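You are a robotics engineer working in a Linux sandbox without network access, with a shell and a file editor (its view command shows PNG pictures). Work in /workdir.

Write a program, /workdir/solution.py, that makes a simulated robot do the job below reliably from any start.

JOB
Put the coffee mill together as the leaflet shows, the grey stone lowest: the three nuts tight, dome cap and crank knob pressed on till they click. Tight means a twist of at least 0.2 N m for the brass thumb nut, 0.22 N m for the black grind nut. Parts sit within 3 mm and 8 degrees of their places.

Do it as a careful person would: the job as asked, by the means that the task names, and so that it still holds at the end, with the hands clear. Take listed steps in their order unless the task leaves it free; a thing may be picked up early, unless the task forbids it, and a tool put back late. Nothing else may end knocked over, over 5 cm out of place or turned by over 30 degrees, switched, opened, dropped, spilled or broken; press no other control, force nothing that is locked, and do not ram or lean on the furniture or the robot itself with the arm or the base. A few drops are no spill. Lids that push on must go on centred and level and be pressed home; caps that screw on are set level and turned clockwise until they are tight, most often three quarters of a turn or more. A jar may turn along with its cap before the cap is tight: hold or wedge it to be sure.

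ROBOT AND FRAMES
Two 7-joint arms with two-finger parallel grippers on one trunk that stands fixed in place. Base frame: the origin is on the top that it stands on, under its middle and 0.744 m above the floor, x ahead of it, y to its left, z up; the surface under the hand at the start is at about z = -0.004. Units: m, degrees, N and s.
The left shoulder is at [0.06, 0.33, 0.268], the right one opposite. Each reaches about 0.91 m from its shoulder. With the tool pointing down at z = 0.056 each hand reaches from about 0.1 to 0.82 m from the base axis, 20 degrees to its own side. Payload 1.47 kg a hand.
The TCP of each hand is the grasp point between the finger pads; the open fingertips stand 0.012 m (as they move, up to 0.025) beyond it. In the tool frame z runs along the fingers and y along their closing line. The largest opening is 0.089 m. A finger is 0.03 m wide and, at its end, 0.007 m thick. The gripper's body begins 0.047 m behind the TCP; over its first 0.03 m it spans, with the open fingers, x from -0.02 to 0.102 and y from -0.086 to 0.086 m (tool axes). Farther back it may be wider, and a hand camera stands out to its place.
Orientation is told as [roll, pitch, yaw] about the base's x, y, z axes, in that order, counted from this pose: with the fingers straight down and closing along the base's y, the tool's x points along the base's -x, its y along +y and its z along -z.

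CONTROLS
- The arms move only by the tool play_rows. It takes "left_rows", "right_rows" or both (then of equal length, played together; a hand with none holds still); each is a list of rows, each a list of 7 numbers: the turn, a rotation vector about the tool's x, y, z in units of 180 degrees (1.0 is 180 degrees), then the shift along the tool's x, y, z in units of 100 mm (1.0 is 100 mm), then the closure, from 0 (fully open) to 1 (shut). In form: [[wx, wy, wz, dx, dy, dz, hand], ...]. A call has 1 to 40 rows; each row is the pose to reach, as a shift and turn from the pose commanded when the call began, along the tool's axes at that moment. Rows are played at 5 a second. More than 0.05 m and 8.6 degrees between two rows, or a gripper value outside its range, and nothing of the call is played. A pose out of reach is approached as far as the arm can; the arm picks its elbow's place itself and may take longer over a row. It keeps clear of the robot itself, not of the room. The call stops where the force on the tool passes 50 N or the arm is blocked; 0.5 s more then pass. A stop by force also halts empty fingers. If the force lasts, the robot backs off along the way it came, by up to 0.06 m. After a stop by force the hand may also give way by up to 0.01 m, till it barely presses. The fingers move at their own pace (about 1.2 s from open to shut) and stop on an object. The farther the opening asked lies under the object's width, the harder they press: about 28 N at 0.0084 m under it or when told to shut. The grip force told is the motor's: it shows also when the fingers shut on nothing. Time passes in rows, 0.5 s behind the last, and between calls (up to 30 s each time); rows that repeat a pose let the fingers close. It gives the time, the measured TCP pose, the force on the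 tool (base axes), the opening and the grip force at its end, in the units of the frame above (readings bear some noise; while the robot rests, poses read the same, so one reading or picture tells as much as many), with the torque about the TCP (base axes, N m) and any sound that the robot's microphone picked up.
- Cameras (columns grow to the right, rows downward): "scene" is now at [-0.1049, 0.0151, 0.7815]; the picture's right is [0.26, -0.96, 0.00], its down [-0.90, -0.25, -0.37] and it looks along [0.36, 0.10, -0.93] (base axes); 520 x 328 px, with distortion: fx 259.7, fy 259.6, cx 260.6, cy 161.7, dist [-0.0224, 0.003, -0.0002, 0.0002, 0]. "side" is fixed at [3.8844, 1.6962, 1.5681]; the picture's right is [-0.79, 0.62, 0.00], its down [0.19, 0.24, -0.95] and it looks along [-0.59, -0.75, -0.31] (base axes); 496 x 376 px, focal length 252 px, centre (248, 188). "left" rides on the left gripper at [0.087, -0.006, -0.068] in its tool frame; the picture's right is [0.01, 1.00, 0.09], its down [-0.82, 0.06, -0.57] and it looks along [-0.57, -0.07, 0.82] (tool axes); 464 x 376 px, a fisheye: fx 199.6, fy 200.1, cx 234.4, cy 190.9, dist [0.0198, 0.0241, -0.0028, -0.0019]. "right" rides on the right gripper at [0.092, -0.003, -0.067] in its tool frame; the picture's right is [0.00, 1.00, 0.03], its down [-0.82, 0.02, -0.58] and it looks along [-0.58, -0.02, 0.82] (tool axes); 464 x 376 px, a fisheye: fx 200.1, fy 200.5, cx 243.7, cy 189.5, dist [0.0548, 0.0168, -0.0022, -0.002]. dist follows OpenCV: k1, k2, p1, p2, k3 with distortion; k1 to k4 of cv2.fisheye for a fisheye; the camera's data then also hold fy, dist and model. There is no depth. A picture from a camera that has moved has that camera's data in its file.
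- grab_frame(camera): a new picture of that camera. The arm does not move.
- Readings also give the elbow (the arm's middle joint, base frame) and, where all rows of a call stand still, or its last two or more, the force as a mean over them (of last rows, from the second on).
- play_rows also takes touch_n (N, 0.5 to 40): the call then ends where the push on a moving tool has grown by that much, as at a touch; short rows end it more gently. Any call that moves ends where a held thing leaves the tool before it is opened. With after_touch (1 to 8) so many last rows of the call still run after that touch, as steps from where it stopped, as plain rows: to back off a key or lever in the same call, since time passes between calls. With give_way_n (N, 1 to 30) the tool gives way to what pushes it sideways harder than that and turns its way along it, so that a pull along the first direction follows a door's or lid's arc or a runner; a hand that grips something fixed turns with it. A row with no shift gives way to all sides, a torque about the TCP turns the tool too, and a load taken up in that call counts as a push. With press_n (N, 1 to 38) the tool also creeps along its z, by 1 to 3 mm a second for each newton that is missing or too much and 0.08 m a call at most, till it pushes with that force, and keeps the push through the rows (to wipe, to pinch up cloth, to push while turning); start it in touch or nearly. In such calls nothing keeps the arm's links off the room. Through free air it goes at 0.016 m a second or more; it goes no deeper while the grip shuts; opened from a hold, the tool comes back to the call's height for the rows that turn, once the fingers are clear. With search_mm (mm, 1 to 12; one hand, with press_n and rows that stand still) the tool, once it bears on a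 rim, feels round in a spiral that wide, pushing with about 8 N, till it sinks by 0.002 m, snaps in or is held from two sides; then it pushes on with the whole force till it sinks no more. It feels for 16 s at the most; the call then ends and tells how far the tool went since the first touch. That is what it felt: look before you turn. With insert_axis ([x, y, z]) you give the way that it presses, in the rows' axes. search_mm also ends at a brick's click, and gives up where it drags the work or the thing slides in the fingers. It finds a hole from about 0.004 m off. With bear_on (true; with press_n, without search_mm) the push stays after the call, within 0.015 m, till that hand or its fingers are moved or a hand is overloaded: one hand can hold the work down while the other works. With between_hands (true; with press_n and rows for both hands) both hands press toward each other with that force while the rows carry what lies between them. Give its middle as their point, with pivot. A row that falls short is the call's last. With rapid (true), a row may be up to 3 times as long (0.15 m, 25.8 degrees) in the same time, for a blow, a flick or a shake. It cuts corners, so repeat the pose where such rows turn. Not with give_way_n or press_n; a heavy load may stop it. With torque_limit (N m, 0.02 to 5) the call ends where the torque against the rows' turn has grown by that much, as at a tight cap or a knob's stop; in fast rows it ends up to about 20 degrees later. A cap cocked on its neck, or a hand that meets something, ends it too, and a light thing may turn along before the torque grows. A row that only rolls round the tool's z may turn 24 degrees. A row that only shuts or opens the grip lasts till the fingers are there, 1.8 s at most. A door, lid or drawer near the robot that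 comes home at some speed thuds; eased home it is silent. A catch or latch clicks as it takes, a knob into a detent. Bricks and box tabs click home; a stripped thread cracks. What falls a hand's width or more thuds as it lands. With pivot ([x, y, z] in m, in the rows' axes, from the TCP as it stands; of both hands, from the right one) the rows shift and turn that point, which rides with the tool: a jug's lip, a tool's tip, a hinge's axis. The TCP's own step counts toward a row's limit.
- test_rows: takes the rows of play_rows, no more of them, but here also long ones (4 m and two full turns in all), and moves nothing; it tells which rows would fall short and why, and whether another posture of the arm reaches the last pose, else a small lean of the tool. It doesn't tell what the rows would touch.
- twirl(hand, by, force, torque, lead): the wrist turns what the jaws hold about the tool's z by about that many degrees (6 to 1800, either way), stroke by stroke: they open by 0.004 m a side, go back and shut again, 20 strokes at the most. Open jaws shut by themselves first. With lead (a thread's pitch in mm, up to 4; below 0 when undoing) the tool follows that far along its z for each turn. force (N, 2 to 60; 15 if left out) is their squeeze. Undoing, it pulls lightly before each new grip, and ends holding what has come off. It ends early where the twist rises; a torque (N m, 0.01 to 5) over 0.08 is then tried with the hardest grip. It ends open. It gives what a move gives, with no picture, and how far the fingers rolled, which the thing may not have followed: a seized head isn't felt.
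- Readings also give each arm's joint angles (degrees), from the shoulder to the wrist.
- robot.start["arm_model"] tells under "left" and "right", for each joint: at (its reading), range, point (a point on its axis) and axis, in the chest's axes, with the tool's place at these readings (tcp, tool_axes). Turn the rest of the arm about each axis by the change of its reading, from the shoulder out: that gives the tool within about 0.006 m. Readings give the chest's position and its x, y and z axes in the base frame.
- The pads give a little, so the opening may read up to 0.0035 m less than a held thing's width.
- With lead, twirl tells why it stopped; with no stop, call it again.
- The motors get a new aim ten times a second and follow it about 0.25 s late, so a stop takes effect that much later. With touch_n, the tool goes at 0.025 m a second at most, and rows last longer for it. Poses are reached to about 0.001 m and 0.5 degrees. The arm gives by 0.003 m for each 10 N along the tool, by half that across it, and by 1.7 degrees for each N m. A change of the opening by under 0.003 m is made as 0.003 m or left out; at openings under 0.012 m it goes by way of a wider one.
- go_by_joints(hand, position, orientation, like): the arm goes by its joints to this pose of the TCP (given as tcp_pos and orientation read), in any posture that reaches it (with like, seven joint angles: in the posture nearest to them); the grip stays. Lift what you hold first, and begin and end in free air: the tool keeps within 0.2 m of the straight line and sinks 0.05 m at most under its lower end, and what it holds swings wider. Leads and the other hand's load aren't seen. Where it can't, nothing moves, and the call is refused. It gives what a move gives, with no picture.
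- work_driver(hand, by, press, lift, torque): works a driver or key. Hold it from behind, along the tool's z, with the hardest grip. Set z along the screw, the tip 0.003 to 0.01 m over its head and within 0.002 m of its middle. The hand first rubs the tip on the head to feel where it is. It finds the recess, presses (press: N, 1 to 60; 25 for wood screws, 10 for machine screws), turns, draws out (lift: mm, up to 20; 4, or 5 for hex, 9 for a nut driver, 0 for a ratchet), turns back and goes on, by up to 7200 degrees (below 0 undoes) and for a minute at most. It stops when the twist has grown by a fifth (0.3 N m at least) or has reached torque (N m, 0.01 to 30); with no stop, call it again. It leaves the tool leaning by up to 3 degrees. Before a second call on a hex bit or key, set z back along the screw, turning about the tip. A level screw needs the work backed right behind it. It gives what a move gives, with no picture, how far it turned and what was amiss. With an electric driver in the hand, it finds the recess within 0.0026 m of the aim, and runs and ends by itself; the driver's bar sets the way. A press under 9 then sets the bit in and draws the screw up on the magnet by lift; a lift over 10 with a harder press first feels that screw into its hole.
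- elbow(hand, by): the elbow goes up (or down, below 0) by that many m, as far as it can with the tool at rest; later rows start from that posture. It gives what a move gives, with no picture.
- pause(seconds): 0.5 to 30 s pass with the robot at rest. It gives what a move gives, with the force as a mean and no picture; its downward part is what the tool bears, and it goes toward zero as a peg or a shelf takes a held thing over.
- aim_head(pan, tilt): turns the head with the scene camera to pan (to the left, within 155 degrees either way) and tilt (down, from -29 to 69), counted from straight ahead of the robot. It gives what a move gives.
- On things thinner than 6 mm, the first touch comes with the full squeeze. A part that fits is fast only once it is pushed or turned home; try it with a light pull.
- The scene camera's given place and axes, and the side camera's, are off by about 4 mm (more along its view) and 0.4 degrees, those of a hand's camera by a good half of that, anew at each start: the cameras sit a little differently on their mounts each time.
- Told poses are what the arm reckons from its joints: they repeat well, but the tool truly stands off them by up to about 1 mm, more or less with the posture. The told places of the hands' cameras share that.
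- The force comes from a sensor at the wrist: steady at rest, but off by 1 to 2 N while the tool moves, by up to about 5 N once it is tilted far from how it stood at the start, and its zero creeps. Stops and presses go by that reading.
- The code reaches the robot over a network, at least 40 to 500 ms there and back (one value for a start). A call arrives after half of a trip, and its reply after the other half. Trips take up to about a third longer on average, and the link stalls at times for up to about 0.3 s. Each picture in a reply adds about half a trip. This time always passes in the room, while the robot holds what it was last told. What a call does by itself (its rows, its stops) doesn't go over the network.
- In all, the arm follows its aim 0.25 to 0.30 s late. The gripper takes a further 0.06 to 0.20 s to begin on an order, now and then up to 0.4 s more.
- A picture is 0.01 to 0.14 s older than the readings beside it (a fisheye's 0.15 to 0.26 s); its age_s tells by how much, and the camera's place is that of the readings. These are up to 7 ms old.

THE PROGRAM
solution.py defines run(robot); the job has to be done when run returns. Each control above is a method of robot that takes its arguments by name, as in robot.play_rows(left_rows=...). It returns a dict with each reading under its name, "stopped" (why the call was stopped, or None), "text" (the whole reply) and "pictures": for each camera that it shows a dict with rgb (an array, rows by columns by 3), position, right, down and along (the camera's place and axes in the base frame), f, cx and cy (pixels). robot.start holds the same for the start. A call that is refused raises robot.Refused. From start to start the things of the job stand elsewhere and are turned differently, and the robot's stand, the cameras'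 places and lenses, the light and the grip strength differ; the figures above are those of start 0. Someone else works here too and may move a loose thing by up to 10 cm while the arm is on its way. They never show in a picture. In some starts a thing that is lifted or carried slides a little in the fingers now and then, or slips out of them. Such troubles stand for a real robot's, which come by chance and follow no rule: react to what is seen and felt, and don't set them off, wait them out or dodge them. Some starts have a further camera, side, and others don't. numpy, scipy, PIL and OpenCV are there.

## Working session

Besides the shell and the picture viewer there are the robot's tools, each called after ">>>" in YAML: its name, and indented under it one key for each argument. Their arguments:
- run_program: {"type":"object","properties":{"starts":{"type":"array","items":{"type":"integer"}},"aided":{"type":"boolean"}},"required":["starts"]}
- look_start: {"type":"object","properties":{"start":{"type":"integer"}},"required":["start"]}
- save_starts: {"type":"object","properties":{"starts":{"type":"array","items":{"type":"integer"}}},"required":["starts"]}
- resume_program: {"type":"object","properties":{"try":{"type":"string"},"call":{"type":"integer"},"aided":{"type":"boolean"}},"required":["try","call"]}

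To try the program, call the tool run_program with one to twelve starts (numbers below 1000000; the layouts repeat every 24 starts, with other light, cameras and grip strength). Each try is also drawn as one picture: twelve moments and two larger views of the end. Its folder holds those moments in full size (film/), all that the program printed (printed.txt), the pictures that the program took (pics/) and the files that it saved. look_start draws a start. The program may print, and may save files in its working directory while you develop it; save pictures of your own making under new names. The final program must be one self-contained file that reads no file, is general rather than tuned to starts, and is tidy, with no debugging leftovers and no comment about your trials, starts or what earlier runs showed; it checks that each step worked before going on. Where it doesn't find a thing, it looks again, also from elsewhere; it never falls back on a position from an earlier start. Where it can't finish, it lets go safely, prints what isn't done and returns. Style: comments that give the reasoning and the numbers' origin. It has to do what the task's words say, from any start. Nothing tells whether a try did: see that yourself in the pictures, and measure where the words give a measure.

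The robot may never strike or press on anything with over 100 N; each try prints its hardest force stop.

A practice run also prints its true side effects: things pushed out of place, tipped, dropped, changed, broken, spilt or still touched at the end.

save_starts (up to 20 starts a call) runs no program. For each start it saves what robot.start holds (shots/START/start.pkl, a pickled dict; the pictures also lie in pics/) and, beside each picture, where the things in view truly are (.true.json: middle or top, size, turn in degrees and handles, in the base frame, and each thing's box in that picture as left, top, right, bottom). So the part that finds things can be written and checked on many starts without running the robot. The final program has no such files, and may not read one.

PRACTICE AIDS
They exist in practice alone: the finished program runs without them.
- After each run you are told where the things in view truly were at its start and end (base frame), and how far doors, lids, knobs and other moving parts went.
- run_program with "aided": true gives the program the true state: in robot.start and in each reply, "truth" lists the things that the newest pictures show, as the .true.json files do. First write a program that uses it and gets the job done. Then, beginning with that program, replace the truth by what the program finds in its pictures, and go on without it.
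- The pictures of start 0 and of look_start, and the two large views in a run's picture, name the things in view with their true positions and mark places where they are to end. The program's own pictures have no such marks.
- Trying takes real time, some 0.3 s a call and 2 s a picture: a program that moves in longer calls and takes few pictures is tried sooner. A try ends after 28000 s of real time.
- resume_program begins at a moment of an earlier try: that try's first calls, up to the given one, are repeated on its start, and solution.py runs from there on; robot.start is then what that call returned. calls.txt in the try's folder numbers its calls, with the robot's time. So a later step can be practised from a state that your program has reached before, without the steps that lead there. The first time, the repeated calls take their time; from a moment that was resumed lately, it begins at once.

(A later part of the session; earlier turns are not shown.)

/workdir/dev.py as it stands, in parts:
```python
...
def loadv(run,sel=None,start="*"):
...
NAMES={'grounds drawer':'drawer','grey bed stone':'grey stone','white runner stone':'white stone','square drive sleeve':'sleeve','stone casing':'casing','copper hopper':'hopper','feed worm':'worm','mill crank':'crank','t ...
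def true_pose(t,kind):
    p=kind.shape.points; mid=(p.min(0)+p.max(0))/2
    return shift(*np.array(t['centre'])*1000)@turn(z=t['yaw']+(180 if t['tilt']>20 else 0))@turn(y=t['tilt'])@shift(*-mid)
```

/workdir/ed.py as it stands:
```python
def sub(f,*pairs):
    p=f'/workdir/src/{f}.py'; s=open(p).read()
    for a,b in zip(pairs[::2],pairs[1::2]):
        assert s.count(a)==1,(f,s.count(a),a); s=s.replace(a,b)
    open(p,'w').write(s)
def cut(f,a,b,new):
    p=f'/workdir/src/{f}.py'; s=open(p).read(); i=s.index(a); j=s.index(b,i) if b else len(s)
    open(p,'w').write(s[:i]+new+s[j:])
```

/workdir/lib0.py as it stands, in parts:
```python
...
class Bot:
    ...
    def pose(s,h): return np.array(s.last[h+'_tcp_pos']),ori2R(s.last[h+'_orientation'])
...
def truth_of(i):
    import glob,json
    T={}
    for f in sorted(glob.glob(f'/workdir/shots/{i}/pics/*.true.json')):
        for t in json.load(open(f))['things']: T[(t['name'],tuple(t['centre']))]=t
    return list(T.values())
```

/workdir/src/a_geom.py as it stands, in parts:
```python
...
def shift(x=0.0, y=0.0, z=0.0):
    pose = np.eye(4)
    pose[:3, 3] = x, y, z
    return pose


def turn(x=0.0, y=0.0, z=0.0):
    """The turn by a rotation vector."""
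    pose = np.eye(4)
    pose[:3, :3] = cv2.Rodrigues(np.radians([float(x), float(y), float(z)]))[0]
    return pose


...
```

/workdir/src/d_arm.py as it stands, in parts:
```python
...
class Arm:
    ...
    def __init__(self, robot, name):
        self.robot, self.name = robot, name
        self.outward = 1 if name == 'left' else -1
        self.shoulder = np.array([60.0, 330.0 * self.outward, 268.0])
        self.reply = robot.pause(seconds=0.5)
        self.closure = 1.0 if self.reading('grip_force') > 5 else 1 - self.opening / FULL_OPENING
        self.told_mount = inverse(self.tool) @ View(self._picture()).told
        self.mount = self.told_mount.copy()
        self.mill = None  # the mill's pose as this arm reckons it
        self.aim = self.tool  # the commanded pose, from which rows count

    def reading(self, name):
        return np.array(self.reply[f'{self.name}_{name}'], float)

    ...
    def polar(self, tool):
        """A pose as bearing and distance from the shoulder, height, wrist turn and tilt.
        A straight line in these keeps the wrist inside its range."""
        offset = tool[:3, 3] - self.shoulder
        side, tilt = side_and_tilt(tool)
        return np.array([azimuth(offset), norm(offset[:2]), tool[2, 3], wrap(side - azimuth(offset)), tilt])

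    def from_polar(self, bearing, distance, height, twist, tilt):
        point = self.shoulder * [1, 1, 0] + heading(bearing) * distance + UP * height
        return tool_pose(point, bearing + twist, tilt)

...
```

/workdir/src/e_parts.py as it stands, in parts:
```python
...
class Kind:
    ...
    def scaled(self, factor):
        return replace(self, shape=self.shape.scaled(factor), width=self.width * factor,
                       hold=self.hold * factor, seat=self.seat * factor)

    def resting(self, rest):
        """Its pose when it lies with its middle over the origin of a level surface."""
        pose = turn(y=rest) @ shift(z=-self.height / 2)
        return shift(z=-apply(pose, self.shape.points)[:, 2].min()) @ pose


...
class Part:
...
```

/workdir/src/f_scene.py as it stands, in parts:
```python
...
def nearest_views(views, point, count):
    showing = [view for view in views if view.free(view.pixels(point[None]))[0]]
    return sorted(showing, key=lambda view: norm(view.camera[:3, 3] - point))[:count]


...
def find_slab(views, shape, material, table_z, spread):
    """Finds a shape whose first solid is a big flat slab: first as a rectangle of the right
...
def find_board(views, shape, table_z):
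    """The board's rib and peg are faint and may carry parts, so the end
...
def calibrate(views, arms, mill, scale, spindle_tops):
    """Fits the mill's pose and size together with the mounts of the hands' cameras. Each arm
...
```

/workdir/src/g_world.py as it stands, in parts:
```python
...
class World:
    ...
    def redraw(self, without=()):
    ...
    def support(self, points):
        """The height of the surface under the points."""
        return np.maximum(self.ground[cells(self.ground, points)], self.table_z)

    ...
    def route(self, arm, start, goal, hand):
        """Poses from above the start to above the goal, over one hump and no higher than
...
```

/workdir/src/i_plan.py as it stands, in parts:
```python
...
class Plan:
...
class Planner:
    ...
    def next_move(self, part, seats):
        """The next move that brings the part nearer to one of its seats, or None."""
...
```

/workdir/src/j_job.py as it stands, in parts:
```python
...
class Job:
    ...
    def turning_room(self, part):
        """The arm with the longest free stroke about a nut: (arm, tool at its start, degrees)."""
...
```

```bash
        top = apply(self.active.mill @ inverse(self.world.mill) @ part.pose, UP * part.kind.height)
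        arm, tool = self.reach_for(top, 0, 15)
        arm.feel(shift(z=-5) @ tool, 4, 3)
        first_touch = arm.tool[2, 3]
        for force in (12, 18, 24, 30, 38):
            arm.feel(shift(z=-22) @ tool, force, 1.5)
            clicked = 'snap' in str(arm.reply.get('heard'))
            log('press', force, first_touch - tool[2, 3], arm.tool[2, 3] - tool[2, 3], arm.reply.get('heard'))  # DEV
            if clicked:
                return
        raise Trouble('it does not click')

    def crank_turn(self):
        """How far the mounted crank is turned from its place."""
        L.tag = 'crank'  # DEV
        crank = next(part for part in self.world.mounted if part.kind.name == 'crank')
        views = self.look_at(apply(crank.pose, [50, 0, 10]), 90, 2)
        if not views:
            raise Trouble('the crank cannot be seen')

        def posed(view, angle):
            return view.arm.mill @ turn(z=angle) @ shift(z=crank.kind.seat)

        rough = max(range(-60, 61), key=lambda angle: sum(
            outline_support([view], crank.kind.shape, posed(view, angle)) for view in views))
        (fine,), _ = fit(lambda q: [(view, crank.kind.shape, inverse(view.camera) @ posed(view, rough + q[0]), ())
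                                    for view in views], [1.0], (2, 1.5, 1.5))
        crank.pose = self.world.mill @ turn(z=rough + fine) @ shift(z=crank.kind.seat)
        log_part('crank', crank, rough + fine)  # DEV
        return rough + fine

    def carry_out(self, plan):
        log('PLAN', plan.part.kind.name, plan.grasp.arm.name, 'mount' if plan.mounts else plan.goal[:2, 3], round(plan.grasp.cost, 1), plan.grasp.arm.polar(plan.part.pose @ plan.grasp.hold), plan.grasp.arm.polar(self.world.mill @ plan.goal @ plan.grasp.hold))  # DEV
        arm = plan.grasp.arm
        self.pick(plan.part, plan.grasp)
        if not plan.mounts:
            return self.set_down(arm, self.world.mill @ plan.goal)
        (self.slide_drawer if plan.part.kind.name == 'drawer' else self.thread_on)(arm, arm.mill @ plan.goal)
        self.world.loose.remove(plan.part)
        self.world.mounted.append(plan.part)

    def persist(self, step, done, tries):
        """Repeats a step until it is done; gives up after so many troubles."""
        for _ in range(4 * tries):
            try:
                step()
                if done():
                    return
            except (Trouble, self.robot.Refused) as trouble:
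                log('TROUBLE', L.tag, repr(trouble))  # DEV
                self.free_hand()
                tries -= 0.5 if isinstance(trouble, Moved) else 1
                if tries <= 0:
                    raise
        raise Trouble('it gets no nearer to its place')

    def mount(self, part):
        seats = self.seats(part.kind)

        def advance():
            for lost in self.world.loose:
                if lost.pose is None and (lost is part or lost.last_seen is not None):
                    self.find(lost)
            plan = self.planner.next_move(part, seats)
            if plan is None:
                raise Trouble('no hand can bring it to its place')
            self.carry_out(plan)

        self.persist(advance, lambda: part in self.world.mounted, 6)
        fasten = {'drawer': self.shut_drawer, 'thumb nut': self.screw_down, 'grind nut': self.screw_down,
                  'cap': self.press_home, 'knob': self.press_home}.get(part.kind.name)
        if fasten:
            self.persist(lambda: fasten(part), lambda: True, 3)
        self.active.rise(40, 15)
        log_state(self)  # DEV


def run(robot):
    robot = Counting(robot)  # DEV
    job, to_do = Job(robot), [kind.name for kind in KINDS]
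    try:
        if not restore(job):  # DEV
            job.get_ready(); job.take_stock()  # DEV
        if False:  # DEV
            pass  # DEV
        job.get_ready()  # FINAL
        job.take_stock()  # FINAL
        for part in list(job.world.loose):
            job.mount(part)
            to_do.remove(part.kind.name)
    except (Trouble, robot.Refused) as trouble:
        print(f'Stopped at the {to_do[0]}: {trouble}. Not done: {", ".join(to_do)}.')
    job.park()
    log_end(job)  # DEV
E
python - <<'E'
from ed import *
sub('j_job','''        if not restore(job):  # DEV
            job.get_ready(); job.take_stock()  # DEV
        if False:  # DEV
            pass  # DEV
        job.get_ready()  # FINAL
        job.take_stock()  # FINAL
''','''        job.take_stock()
''','''        L.tag = 'survey'  # DEV
''','''        L.tag = 'survey'  # DEV
        if restore(self, Planner): return  # DEV
        self.get_ready()
''','''is not parked
''','''is not parked
        self.load = None  # the part in its fingers, and the tool's pose in the part's frame
''')
sub('e_parts','''lies

    @property
    def middle''','''lies
    last_seen: np.ndarray = None  # where to look for it first

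    @property
    def middle''')
cut('g_world','    def room(','    def route(','''    def hits(self, points):
        """For each of MARGINS, how many of the points come closer than that to something."""
        index, heights = cells(self.ground, points), points[:, 2]
        return np.array([np.count_nonzero(np.maximum(chart[index], self.table_z) > heights) for chart in self.charts])

''')
cut('g_world','            way = [first]\n','            way[:, 2] = min','''            way = np.vstack([first] + [polar_line(a, np.r_[b[:2], a[2], b[3:]], 25)
                                       for a, b in zip(corners, corners[1:])])
''')
sub('g_world','class World:','''def polar_line(first, last, step):
    """Places from one to another in Arm.polar's terms, a row apart."""
    bearing, distance, height, twist, tilt = last - first
    length = norm([np.radians(bearing) * max(first[1], last[1]), distance, height])
    return np.linspace(first, last, int(max(length / step, np.hypot(bearing + twist, tilt) / 8)) + 2)[1:]


class World:''','''    def fixtures(self):''','''    def fixtures(self, without=()):''','for part in self.mounted])','for part in self.mounted if part not in without])','in self.fixtures():','in self.fixtures(without):')
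sub('h_find','def search(views, world, kind, near=None):','def search(views, world, kind, near=None, wrong=()):','    for part in world.loose:\n','    for part in [*world.loose, *wrong]:\n','''def first_item(pair):
    return pair[0]
''','''def hold_seen(view, kind, hold):
    """The tool's pose in a held part's frame as the picture shows it. The fingers fix the part
    along their closing line; it can only slide along their faces and swing about that line."""
    held = inverse(hold)
    pinch = shift(z=fingertip(kind.width) - 5)

    def posed(q):
        return shift(q[0], 0, q[1]) @ pinch @ turn(y=q[2]) @ inverse(pinch) @ held @ turn(z=q[3])

    def score(q):
        return match([view], kind.shape, view.tool @ posed(q))[0]

    def fitted(guess, spread):
        return guess + fit(lambda q: [(view, kind.shape, inverse(view.arm.mount) @ posed(guess + q), ())], spread)[0]

    # Only a big part shows its tilt and turn well enough to improve on how it lay.
    steady = np.zeros(4)
    if np.ptp(kind.shape.points, axis=0).max() > 42:
        steady = fitted(steady, (0.3, 0.3, 1.5, 1.5 if kind.period else 0.001))
    slides = np.stack(np.meshgrid(np.arange(-9, 9.1), 0.0, np.arange(-6, 12.1)), axis=-1).reshape(-1, 3)
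    tries = []
    for swing in range(-24, 25, 4):
        scores = match([view], kind.shape, view.tool @ posed([0, 0, swing, 0]), slides @ view.tool[:3, :3].T)
        scores *= 1 - np.abs(slides @ view.tool[:2, :3].T).sum(1) / 100 - abs(swing) / 200
        tries.append((scores.max(), np.r_[slides[scores.argmax(), ::2], swing, 0]))
    slid = fitted(max(tries, key=first_item)[1], (0.5, 0.5, 2, 2 if kind.period else 0.001))
    log('inhand', kind.name, round(score(np.zeros(4)), 2), steady, round(score(steady), 2), slid, round(score(slid), 2))  # DEV
    return inverse(posed(slid if score(slid) > 1.25 * score(steady) + 0.02 else steady))
''')
sub('a_geom','def norm(','''def first_item(pair):
    return pair[0]


def norm(''')
sub('i_plan','''            poses = [shift(*spot) @ turn(z=yaw) @ kind.resting(rest) for yaw in range(0, 360, 15)]
            goals = [inverse(world.mill) @ pose for pose in poses
                     if world.depth(apply(pose, kind.shape.edge), MARGINS.index(16)) < 0]
''','''            goals = self.goals_at(spot, kind, rest)
''','''    def to_table(self''','''    def goals_at(self, spot, kind, rest):
        poses = [shift(*spot) @ turn(z=yaw) @ kind.resting(rest) for yaw in range(0, 360, 15)]
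        return [inverse(self.world.mill) @ pose for pose in poses
                if self.world.depth(apply(pose, kind.shape.edge), MARGINS.index(16)) < 0]

    def resting_place(self, part, arm, hold):
        """Where a part that is in the hand can be set down, or None."""
        for rest, spot in itertools.product(sorted(part.kind.rests), self.free_spots(part)):
            goals = self.goals_at(spot, part.kind, rest)
            for plan in self.options(part, [Grasp(arm, hold, part.kind.width, 0)], goals, False)[:3]:
                if self.approachable(arm, self.world.mill @ plan.goal @ hold, laden_hand(part.kind, hold)):
                    return self.world.mill @ plan.goal
        return None

    def in_drawer_lane(self, points):
        """Whether the points are where the drawer, and the fingers beside it, still have to pass."""
        x, y, _ = np.moveaxis(apply(inverse(self.world.mill), points), -1, 0) / self.world.scale
        return (np.abs(x) < 60) & (y < FRONT) & (y > -175) & (not self.world.mounted)

    def to_table(self''','''        x, y, _ = np.moveaxis(apply(inverse(world.mill), points), -1, 0)
        if not world.mounted:  # the drawer and the fingers beside it still need their lane
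            free &= (np.abs(x) > 70) | (y > 0) | (y < -180)
''','''        free &= ~self.in_drawer_lane(points)
''','0.1 * np.hypot(x, y)','0.1 * norm(points - world.mill[:3, 3])','''        for least in (6, 2):
''','''        for other in self.world.loose:
            if other is not part and other.pose is not None and self.in_drawer_lane(
                    apply(other.pose, other.kind.shape.edge)).any():
                return self.out_of_the_way(other)
        for least in (6, 2):
''')
E
cat >> src/devlog.py <<'E'
NAMES={'grounds drawer':'drawer','grey bed stone':'grey stone','white runner stone':'white stone','square drive sleeve':'sleeve','stone casing':'casing','copper hopper':'hopper','feed worm':'worm','mill crank':'crank','thrust washer':'washer','red spacer':'spacer','brass thumb nut':'thumb nut','black grind nut':'grind nut','dome cap':'cap','crank knob':'knob'}
from a_geom import *
def versus(kind,pose,frame=np.eye(4)):
    T=[t for t in L.truth or [] if NAMES.get(t['name'])==kind.name]
    if not T or pose is None: return ''
    p=kind.shape.points; c=apply(pose,(p.min(0)+p.max(0))/2); t=min(T,key=lambda t:norm(np.array(t['centre'])*1000-c))
    return f"err{(c-np.array(t['centre'])*1000)@frame[:3,:3]} yaw {wrap(azimuth(pose[:3,1])-90-t['yaw'],kind.period or 360):.0f} lean {lean_of(pose):.0f}/{t['tilt']}"
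def log_part(what,part,score):
    log(what,part.kind.name,f'{score:.2f}',None if part.pose is None else part.middle.round(),versus(part.kind,part.pose))
def log_held(job,arm,what,old=None):
    part,hold=job.load
    log(what,part.kind.name,f'w{arm.opening-part.kind.width:.1f}',*([versus(part.kind,arm.tool@inverse(hold),arm.tool),'| was',versus(part.kind,arm.tool@inverse(old),arm.tool)] if old is not None else []))
def log_state(job):
    w=copy.copy(job.world); w.charts=w.ground=w.fixed=None
    log(f'STATE call {L.calls} mounted {len(w.mounted)} t{max(a.reply["clock"] for a in job.arms)} r{time.time()-L.t0:.0f} cpu{time.process_time():.0f}')
    import gzip
    if L.on: pickle.dump((w,[(a.mount,a.mill) for a in job.arms],job.active and job.active.name),gzip.open(f'state{len(w.mounted)}.pkl','wb',1))
def restore(job,Planner):
    import gzip
    if not getattr(L,'resume',None): return False
    job.world,A,act=pickle.load(gzip.open(L.resume))
    for a,x in zip(job.arms,A):
        a.mount,a.mill=x
        if a.name==act: job.active=a
    job.planner=Planner(job.world,job.arms,job.approachable); job.world.redraw(); return True
def log_end(job):
    if job.world is None: return
    L.tag='end'; w=job.world; T={}
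    if 'truth' not in job.robot.start: return
    for v in range(2):
        for t in (job.robot.grab_frame(camera='scene')['truth'] if v==0 else job.look_at(apply(w.mill,UP*100),200,1) and L.truth): T[t['name'],tuple(t['centre'])]=t
    job.park()
    log('END',f'scale {w.scale:.3f}','; '.join(f"{NAMES[t['name']]} {(apply(inverse(w.mill),np.r_[t['centre'][:2],t['foot_top_z'][0]]*1000)/w.scale).round().astype(int).tolist()} {wrap(t['yaw']-azimuth(w.mill[:3,0]),90):.0f}"+(f" T{t['tilt']}" if t['tilt'] else '') for t in T.values() if t['name'] in NAMES))
E
cat > solution.py <<'E'
import sys; sys.path.insert(0,'/workdir/src')
from j_job import *
E
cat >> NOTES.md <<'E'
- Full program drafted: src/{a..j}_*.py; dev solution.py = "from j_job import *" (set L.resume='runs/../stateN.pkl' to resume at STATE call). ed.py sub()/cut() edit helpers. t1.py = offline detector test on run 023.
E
python -c "import solution"
```

```text
(no output)
```

>>> run_program:
  starts: [109]
  aided: true

```text
start 109: the program ran to its end; ended at 3 s after 5 calls; force stops 0; side effects: none; picture: runs/024_start109/film.png
truly, at the start (base frame, m): grounds drawer middle [0.449, 0.181, 0.012], turned 174.0 degrees; grey bed stone middle [0.362, 0.251, 0.004], turned 77.0 degrees; white runner stone middle [0.251, 0.25, 0.004], turned -66.0 degrees; square drive sleeve middle [0.242, -0.075, 0.042], turned 142.0 degrees; stone casing middle [0.406, 0.327, 0.014], turned -112.0 degrees; copper hopper middle [0.548, 0.433, 0.014], turned -83.0 degrees; feed worm middle [0.379, 0.443, 0.02], turned 173.0 degrees; mill crank middle [0.291, 0.379, 0.006], turned -77.0 degrees; thrust washer middle [0.224, -0.138, 0.013], turned -83.0 degrees; red spacer middle [0.219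, 0.16, 0.002], turned -18.0 degrees; brass thumb nut middle [0.38, -0.213, 0.003], turned 147.0 degrees; brass thumb nut middle [0.448, -0.195, 0.003], turned 64.0 degrees; black grind nut middle [0.398, -0.304, 0.002], turned -38.0 degrees; dome cap middle [0.609, -0.18, 0.004], turned -12.0 degrees; crank knob middle [0.46, -0.083, 0.009], turned -127.0 degrees; parts board middle [0.219, -0.184, 0.009], turned -96.0 degrees
truly, at the end (base frame, m): grounds drawer middle [0.449, 0.181, 0.012], turned 174.0 degrees; grey bed stone middle [0.362, 0.251, 0.004], turned 77.0 degrees; white runner stone middle [0.251, 0.25, 0.004], turned -66.0 degrees; square drive sleeve middle [0.242, -0.075, 0.042], turned 142.0 degrees; stone casing middle [0.406, 0.327, 0.014], turned -112.0 degrees; copper hopper middle [0.548, 0.433, 0.014], turned -83.0 degrees; feed worm middle [0.379, 0.443, 0.02], turned 173.0 degrees; mill crank middle [0.291, 0.379, 0.006], turned -77.0 degrees; thrust washer middle [0.224, -0.138, 0.013], turned -83.0 degrees; red spacer middle [0.219, 0.16, 0.002], turned -18.0 degrees; brass thumb nut middle [0.38, -0.213, 0.003], turned 147.0 degrees; brass thumb nut middle [0.448, -0.195, 0.003], turned 64.0 degrees; black grind nut middle [0.398, -0.304, 0.002], turned -38.0 degrees; dome cap middle [0.609, -0.18, 0.004], turned -12.0 degrees; crank knob middle [0.46, -0.083, 0.009], turned -127.0 degrees; parts board middle [0.219, -0.184, 0.009], turned -96.0 degrees
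Stopped at the drawer: -0.0022522522522523403 is not a number from 0 to 1. Not done: drawer, grey stone, sleeve, white stone, casing, hopper, thumb nut, thumb nut, worm, crank, washer, spacer, grind nut, cap, knob.
```

```bash
cd /workdir && cat > hl.sh <<'E'
#!/bin/bash
# high-level log: hl.sh RUN START [width]
grep -v '^   #' runs/$1_start$2/log.txt | sed -e 's/  */ /g' -e 's/\[ /[/g' -e 's/ \]/]/g' -e 's/\([0-9]\.[0-9]\)[0-9]\+/\1/g' | cut -c1-${3:-200}
E
chmod +x hl.sh; ./hl.sh 024 109 | head -150
```

```text
grep: runs/024_start109/log.txt: No such file or directory
```

```bash
cd /workdir && python - <<'E'
from ed import *
sub('d_arm',"        self.closure = 1.0 if self.reading('grip_force') > 5 else 1 - self.opening / FULL_OPENING\n","        self.closure = max(0.0, 1 - self.opening / FULL_OPENING)\n")
E
cat > t4.py <<'E'
from t1 import *
from j_job import *
class FA(Arm):
    def __init__(s,n): s.name=n; s.outward=1 if n=='left' else -1; s.shoulder=np.array([60,330.*s.outward,268]); s.aim=s.from_polar(70*s.outward,420,420,0,0)
def dry(W):
    arms=[FA('left'),FA('right')]; J=Job.__new__(Job); J.world=W; J.crank_turn=lambda:0
    P=J.planner=Planner(W,arms,lambda a,t,h:W.route(a,a.aim,t,h) is not None); J.approachable=P.approachable; J.arms=arms; J.active=None
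    for a in arms: a.mill=W.mill
    out=[]
    for part in list(W.loose):
        seats=J.seats(part.kind)
        for n in range(8):
            t=time.time(); plan=P.next_move(part,seats)
            if plan is None: out.append(f'{part.kind.name} NONE {time.time()-t:.0f}s'); plan=Plan(part,None,seats[0],True)
            else:
                g=plan.grasp; out.append(f"{plan.part.kind.name[:6]}{'' if plan.mounts else '>T'} {g.arm.name[0]} c{g.cost:.0f}"+(f" t{g.arm.polar(plan.part.pose@g.hold)[4]:.0f}" if not plan.mounts else '')+(f' {time.time()-t:.0f}s' if time.time()-t>3 else ''))
            plan.part.pose=W.mill@plan.goal
            if plan.mounts: break
        W.loose.remove(part); W.mounted.append(part)
        if 'nut' in part.kind.name:
            try: a,_,s=J.turning_room(part); out.append(f'stroke {a.name[0]}{s}')
            except Trouble: out.append('stroke NONE')
    print(', '.join(out))
if __name__=='__main__':
  for st in (100,104,113):
    V,arms=loadv(23,start=st); A_=list(arms.values())
    q,M,s=find_slab(V[::2],BODY,'dark',-4,(15,15,4,5,.04))
    s=calibrate(nearest_views(V[::2],M[:3,3],8),A_,M,s,{a:{100:-8,104:-6,113:-7.5}[st]+192*s for a in A_})
    W=World(V,A_[0].mill,s); W.board=find_board(V[::2],BOARD.scaled(s),W.table_z); W.loose=[Part(k.scaled(s)) for k in KINDS]; W.redraw()
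    T=[t for t in lib0.truth_of(st%24) if t['name'] in NAMES]
    for p in W.loose:
        t=[t for t in T if NAMES[t['name']]==p.kind.name][0]; T.remove(t); c=Part(p.kind,true_pose(t,p.kind)).middle
        p.pose=shift(*c[:2],W.support(c) if p.kind.name!='sleeve' else W.table_z+8)@turn(z=t['yaw']+180*(t['tilt']>20))@p.kind.resting(t['tilt'])
    dry(W)
E
python t4.py | grep -v '^calib\|^slab\|^board'
```

```text
Still running in the background as job /tmp/bash_jobs.1000/573b6aa002e7 (pid 4010).
```

```bash
cd /workdir && kill -- -$(cat /tmp/bash_jobs.1000/573b6aa002e7/pid); sed -i "s/            plan.part.pose=W.mill@plan.goal/            plan.part.pose=W.mill@plan.goal; print(out[-1],end=', ',flush=True)/; s/^    print(', '.join(out))/    print([o for o in out if 'stroke' in o])/" t4.py; OPENBLAS_NUM_THREADS=1 timeout -s INT 100 python -m cProfile -s cumtime t4.py 2>&1 | grep -v '^calib\|^slab\|^board' | head -32 | cut -c1-600
```

```text
drawer NONE 11s,          132785230 function calls (132768951 primitive calls) in 99.952 seconds

   Ordered by: cumulative time

   ncalls  tottime  percall  cumtime  percall filename:lineno(function)
    413/1    0.004    0.000   99.966   99.966 {built-in method builtins.exec}
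        1    0.000    0.000   99.966   99.966 t4.py:1(<module>)
        1    0.000    0.000   92.642   92.642 t4.py:5(dry)
        2    0.000    0.000   92.642   46.321 i_plan.py:192(next_move)
        5    0.014    0.003   81.350   16.270 i_plan.py:155(to_table)
       44    0.246    0.006   74.553    1.694 i_plan.py:102(first_workable)
  307/306    0.000    0.000   70.780    0.231 {built-in method builtins.next}
      455    0.000    0.000   70.779    0.156 i_plan.py:110(<genexpr>)
      228    0.002    0.000   70.778    0.310 t4.py:7(<lambda>)
      228    0.574    0.003   70.777    0.310 g_world.py:131(route)
    99416    8.860    0.000   59.397    0.001 d_arm.py:71(posture)
    80285    1.233    0.000   55.968    0.001 g_world.py:114(arm_points)
   946936    8.853    0.000   29.326    0.000 numeric.py:1556(cross)
        2    0.000    0.000   28.054   14.027 i_plan.py:172(make_room)
  2922515    4.994    0.000   19.245    0.000 numeric.py:1482(moveaxis)
  2472789    4.102    0.000   15.123    0.000 a_geom.py:57(unit)
   143284    0.310    0.000   14.977    0.000 i_plan.py:52(strain)
       44    0.602    0.014   13.957    0.317 i_plan.py:91(options)
  2989984    1.696    0.000   13.753    0.000 a_geom.py:53(norm)
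  5846116    7.675    0.000   12.072    0.000 numeric.py:1420(normalize_axis_tuple)
  2989984    6.957    0.000   11.801    0.000 _linalg.py:2623(norm)
        4    0.000    0.000   11.176    2.794 i_plan.py:116(to_seat)
        1    0.000    0.000   10.636   10.636 i_plan.py:188(out_of_the_way)
    76068    1.637    0.000    9.781    0.000 g_world.py:122(depth)
    19131    0.050    0.000    9.721    0.001 d_arm.py:90(reaches)
    81482    5.731    0.000    8.972    0.000 f_scene.py:16(cells)
   939347    1.875    0.000    7.616    0.000 a_geom.py:26(turn)
```

```bash
cd /workdir && ls && wc -l src/*.py
```

```text
__pycache__
dev.py
ed.py
ex.py
ex_full13.py
ex_top13.py
hl.sh
keep.pkl
lg.sh
lib0.py
mount13.pkl
pics
runs
scenes.pkl
sh.py
shots
solution.py
src
start0
state13.pkl
t1.py
t10.py
t2.py
t3.py
t4.py
t5.py
t6.py
t7.py
t8.py
t9.py
t_stereo.py
tab.py
v
    92 src/a_geom.py
   130 src/b_shape.py
   242 src/c_view.py
   172 src/d_arm.py
    60 src/devlog.py
   128 src/e_parts.py
   160 src/f_scene.py
   155 src/g_world.py
   147 src/h_find.py
   204 src/i_plan.py
   520 src/j_job.py
  2010 total
```

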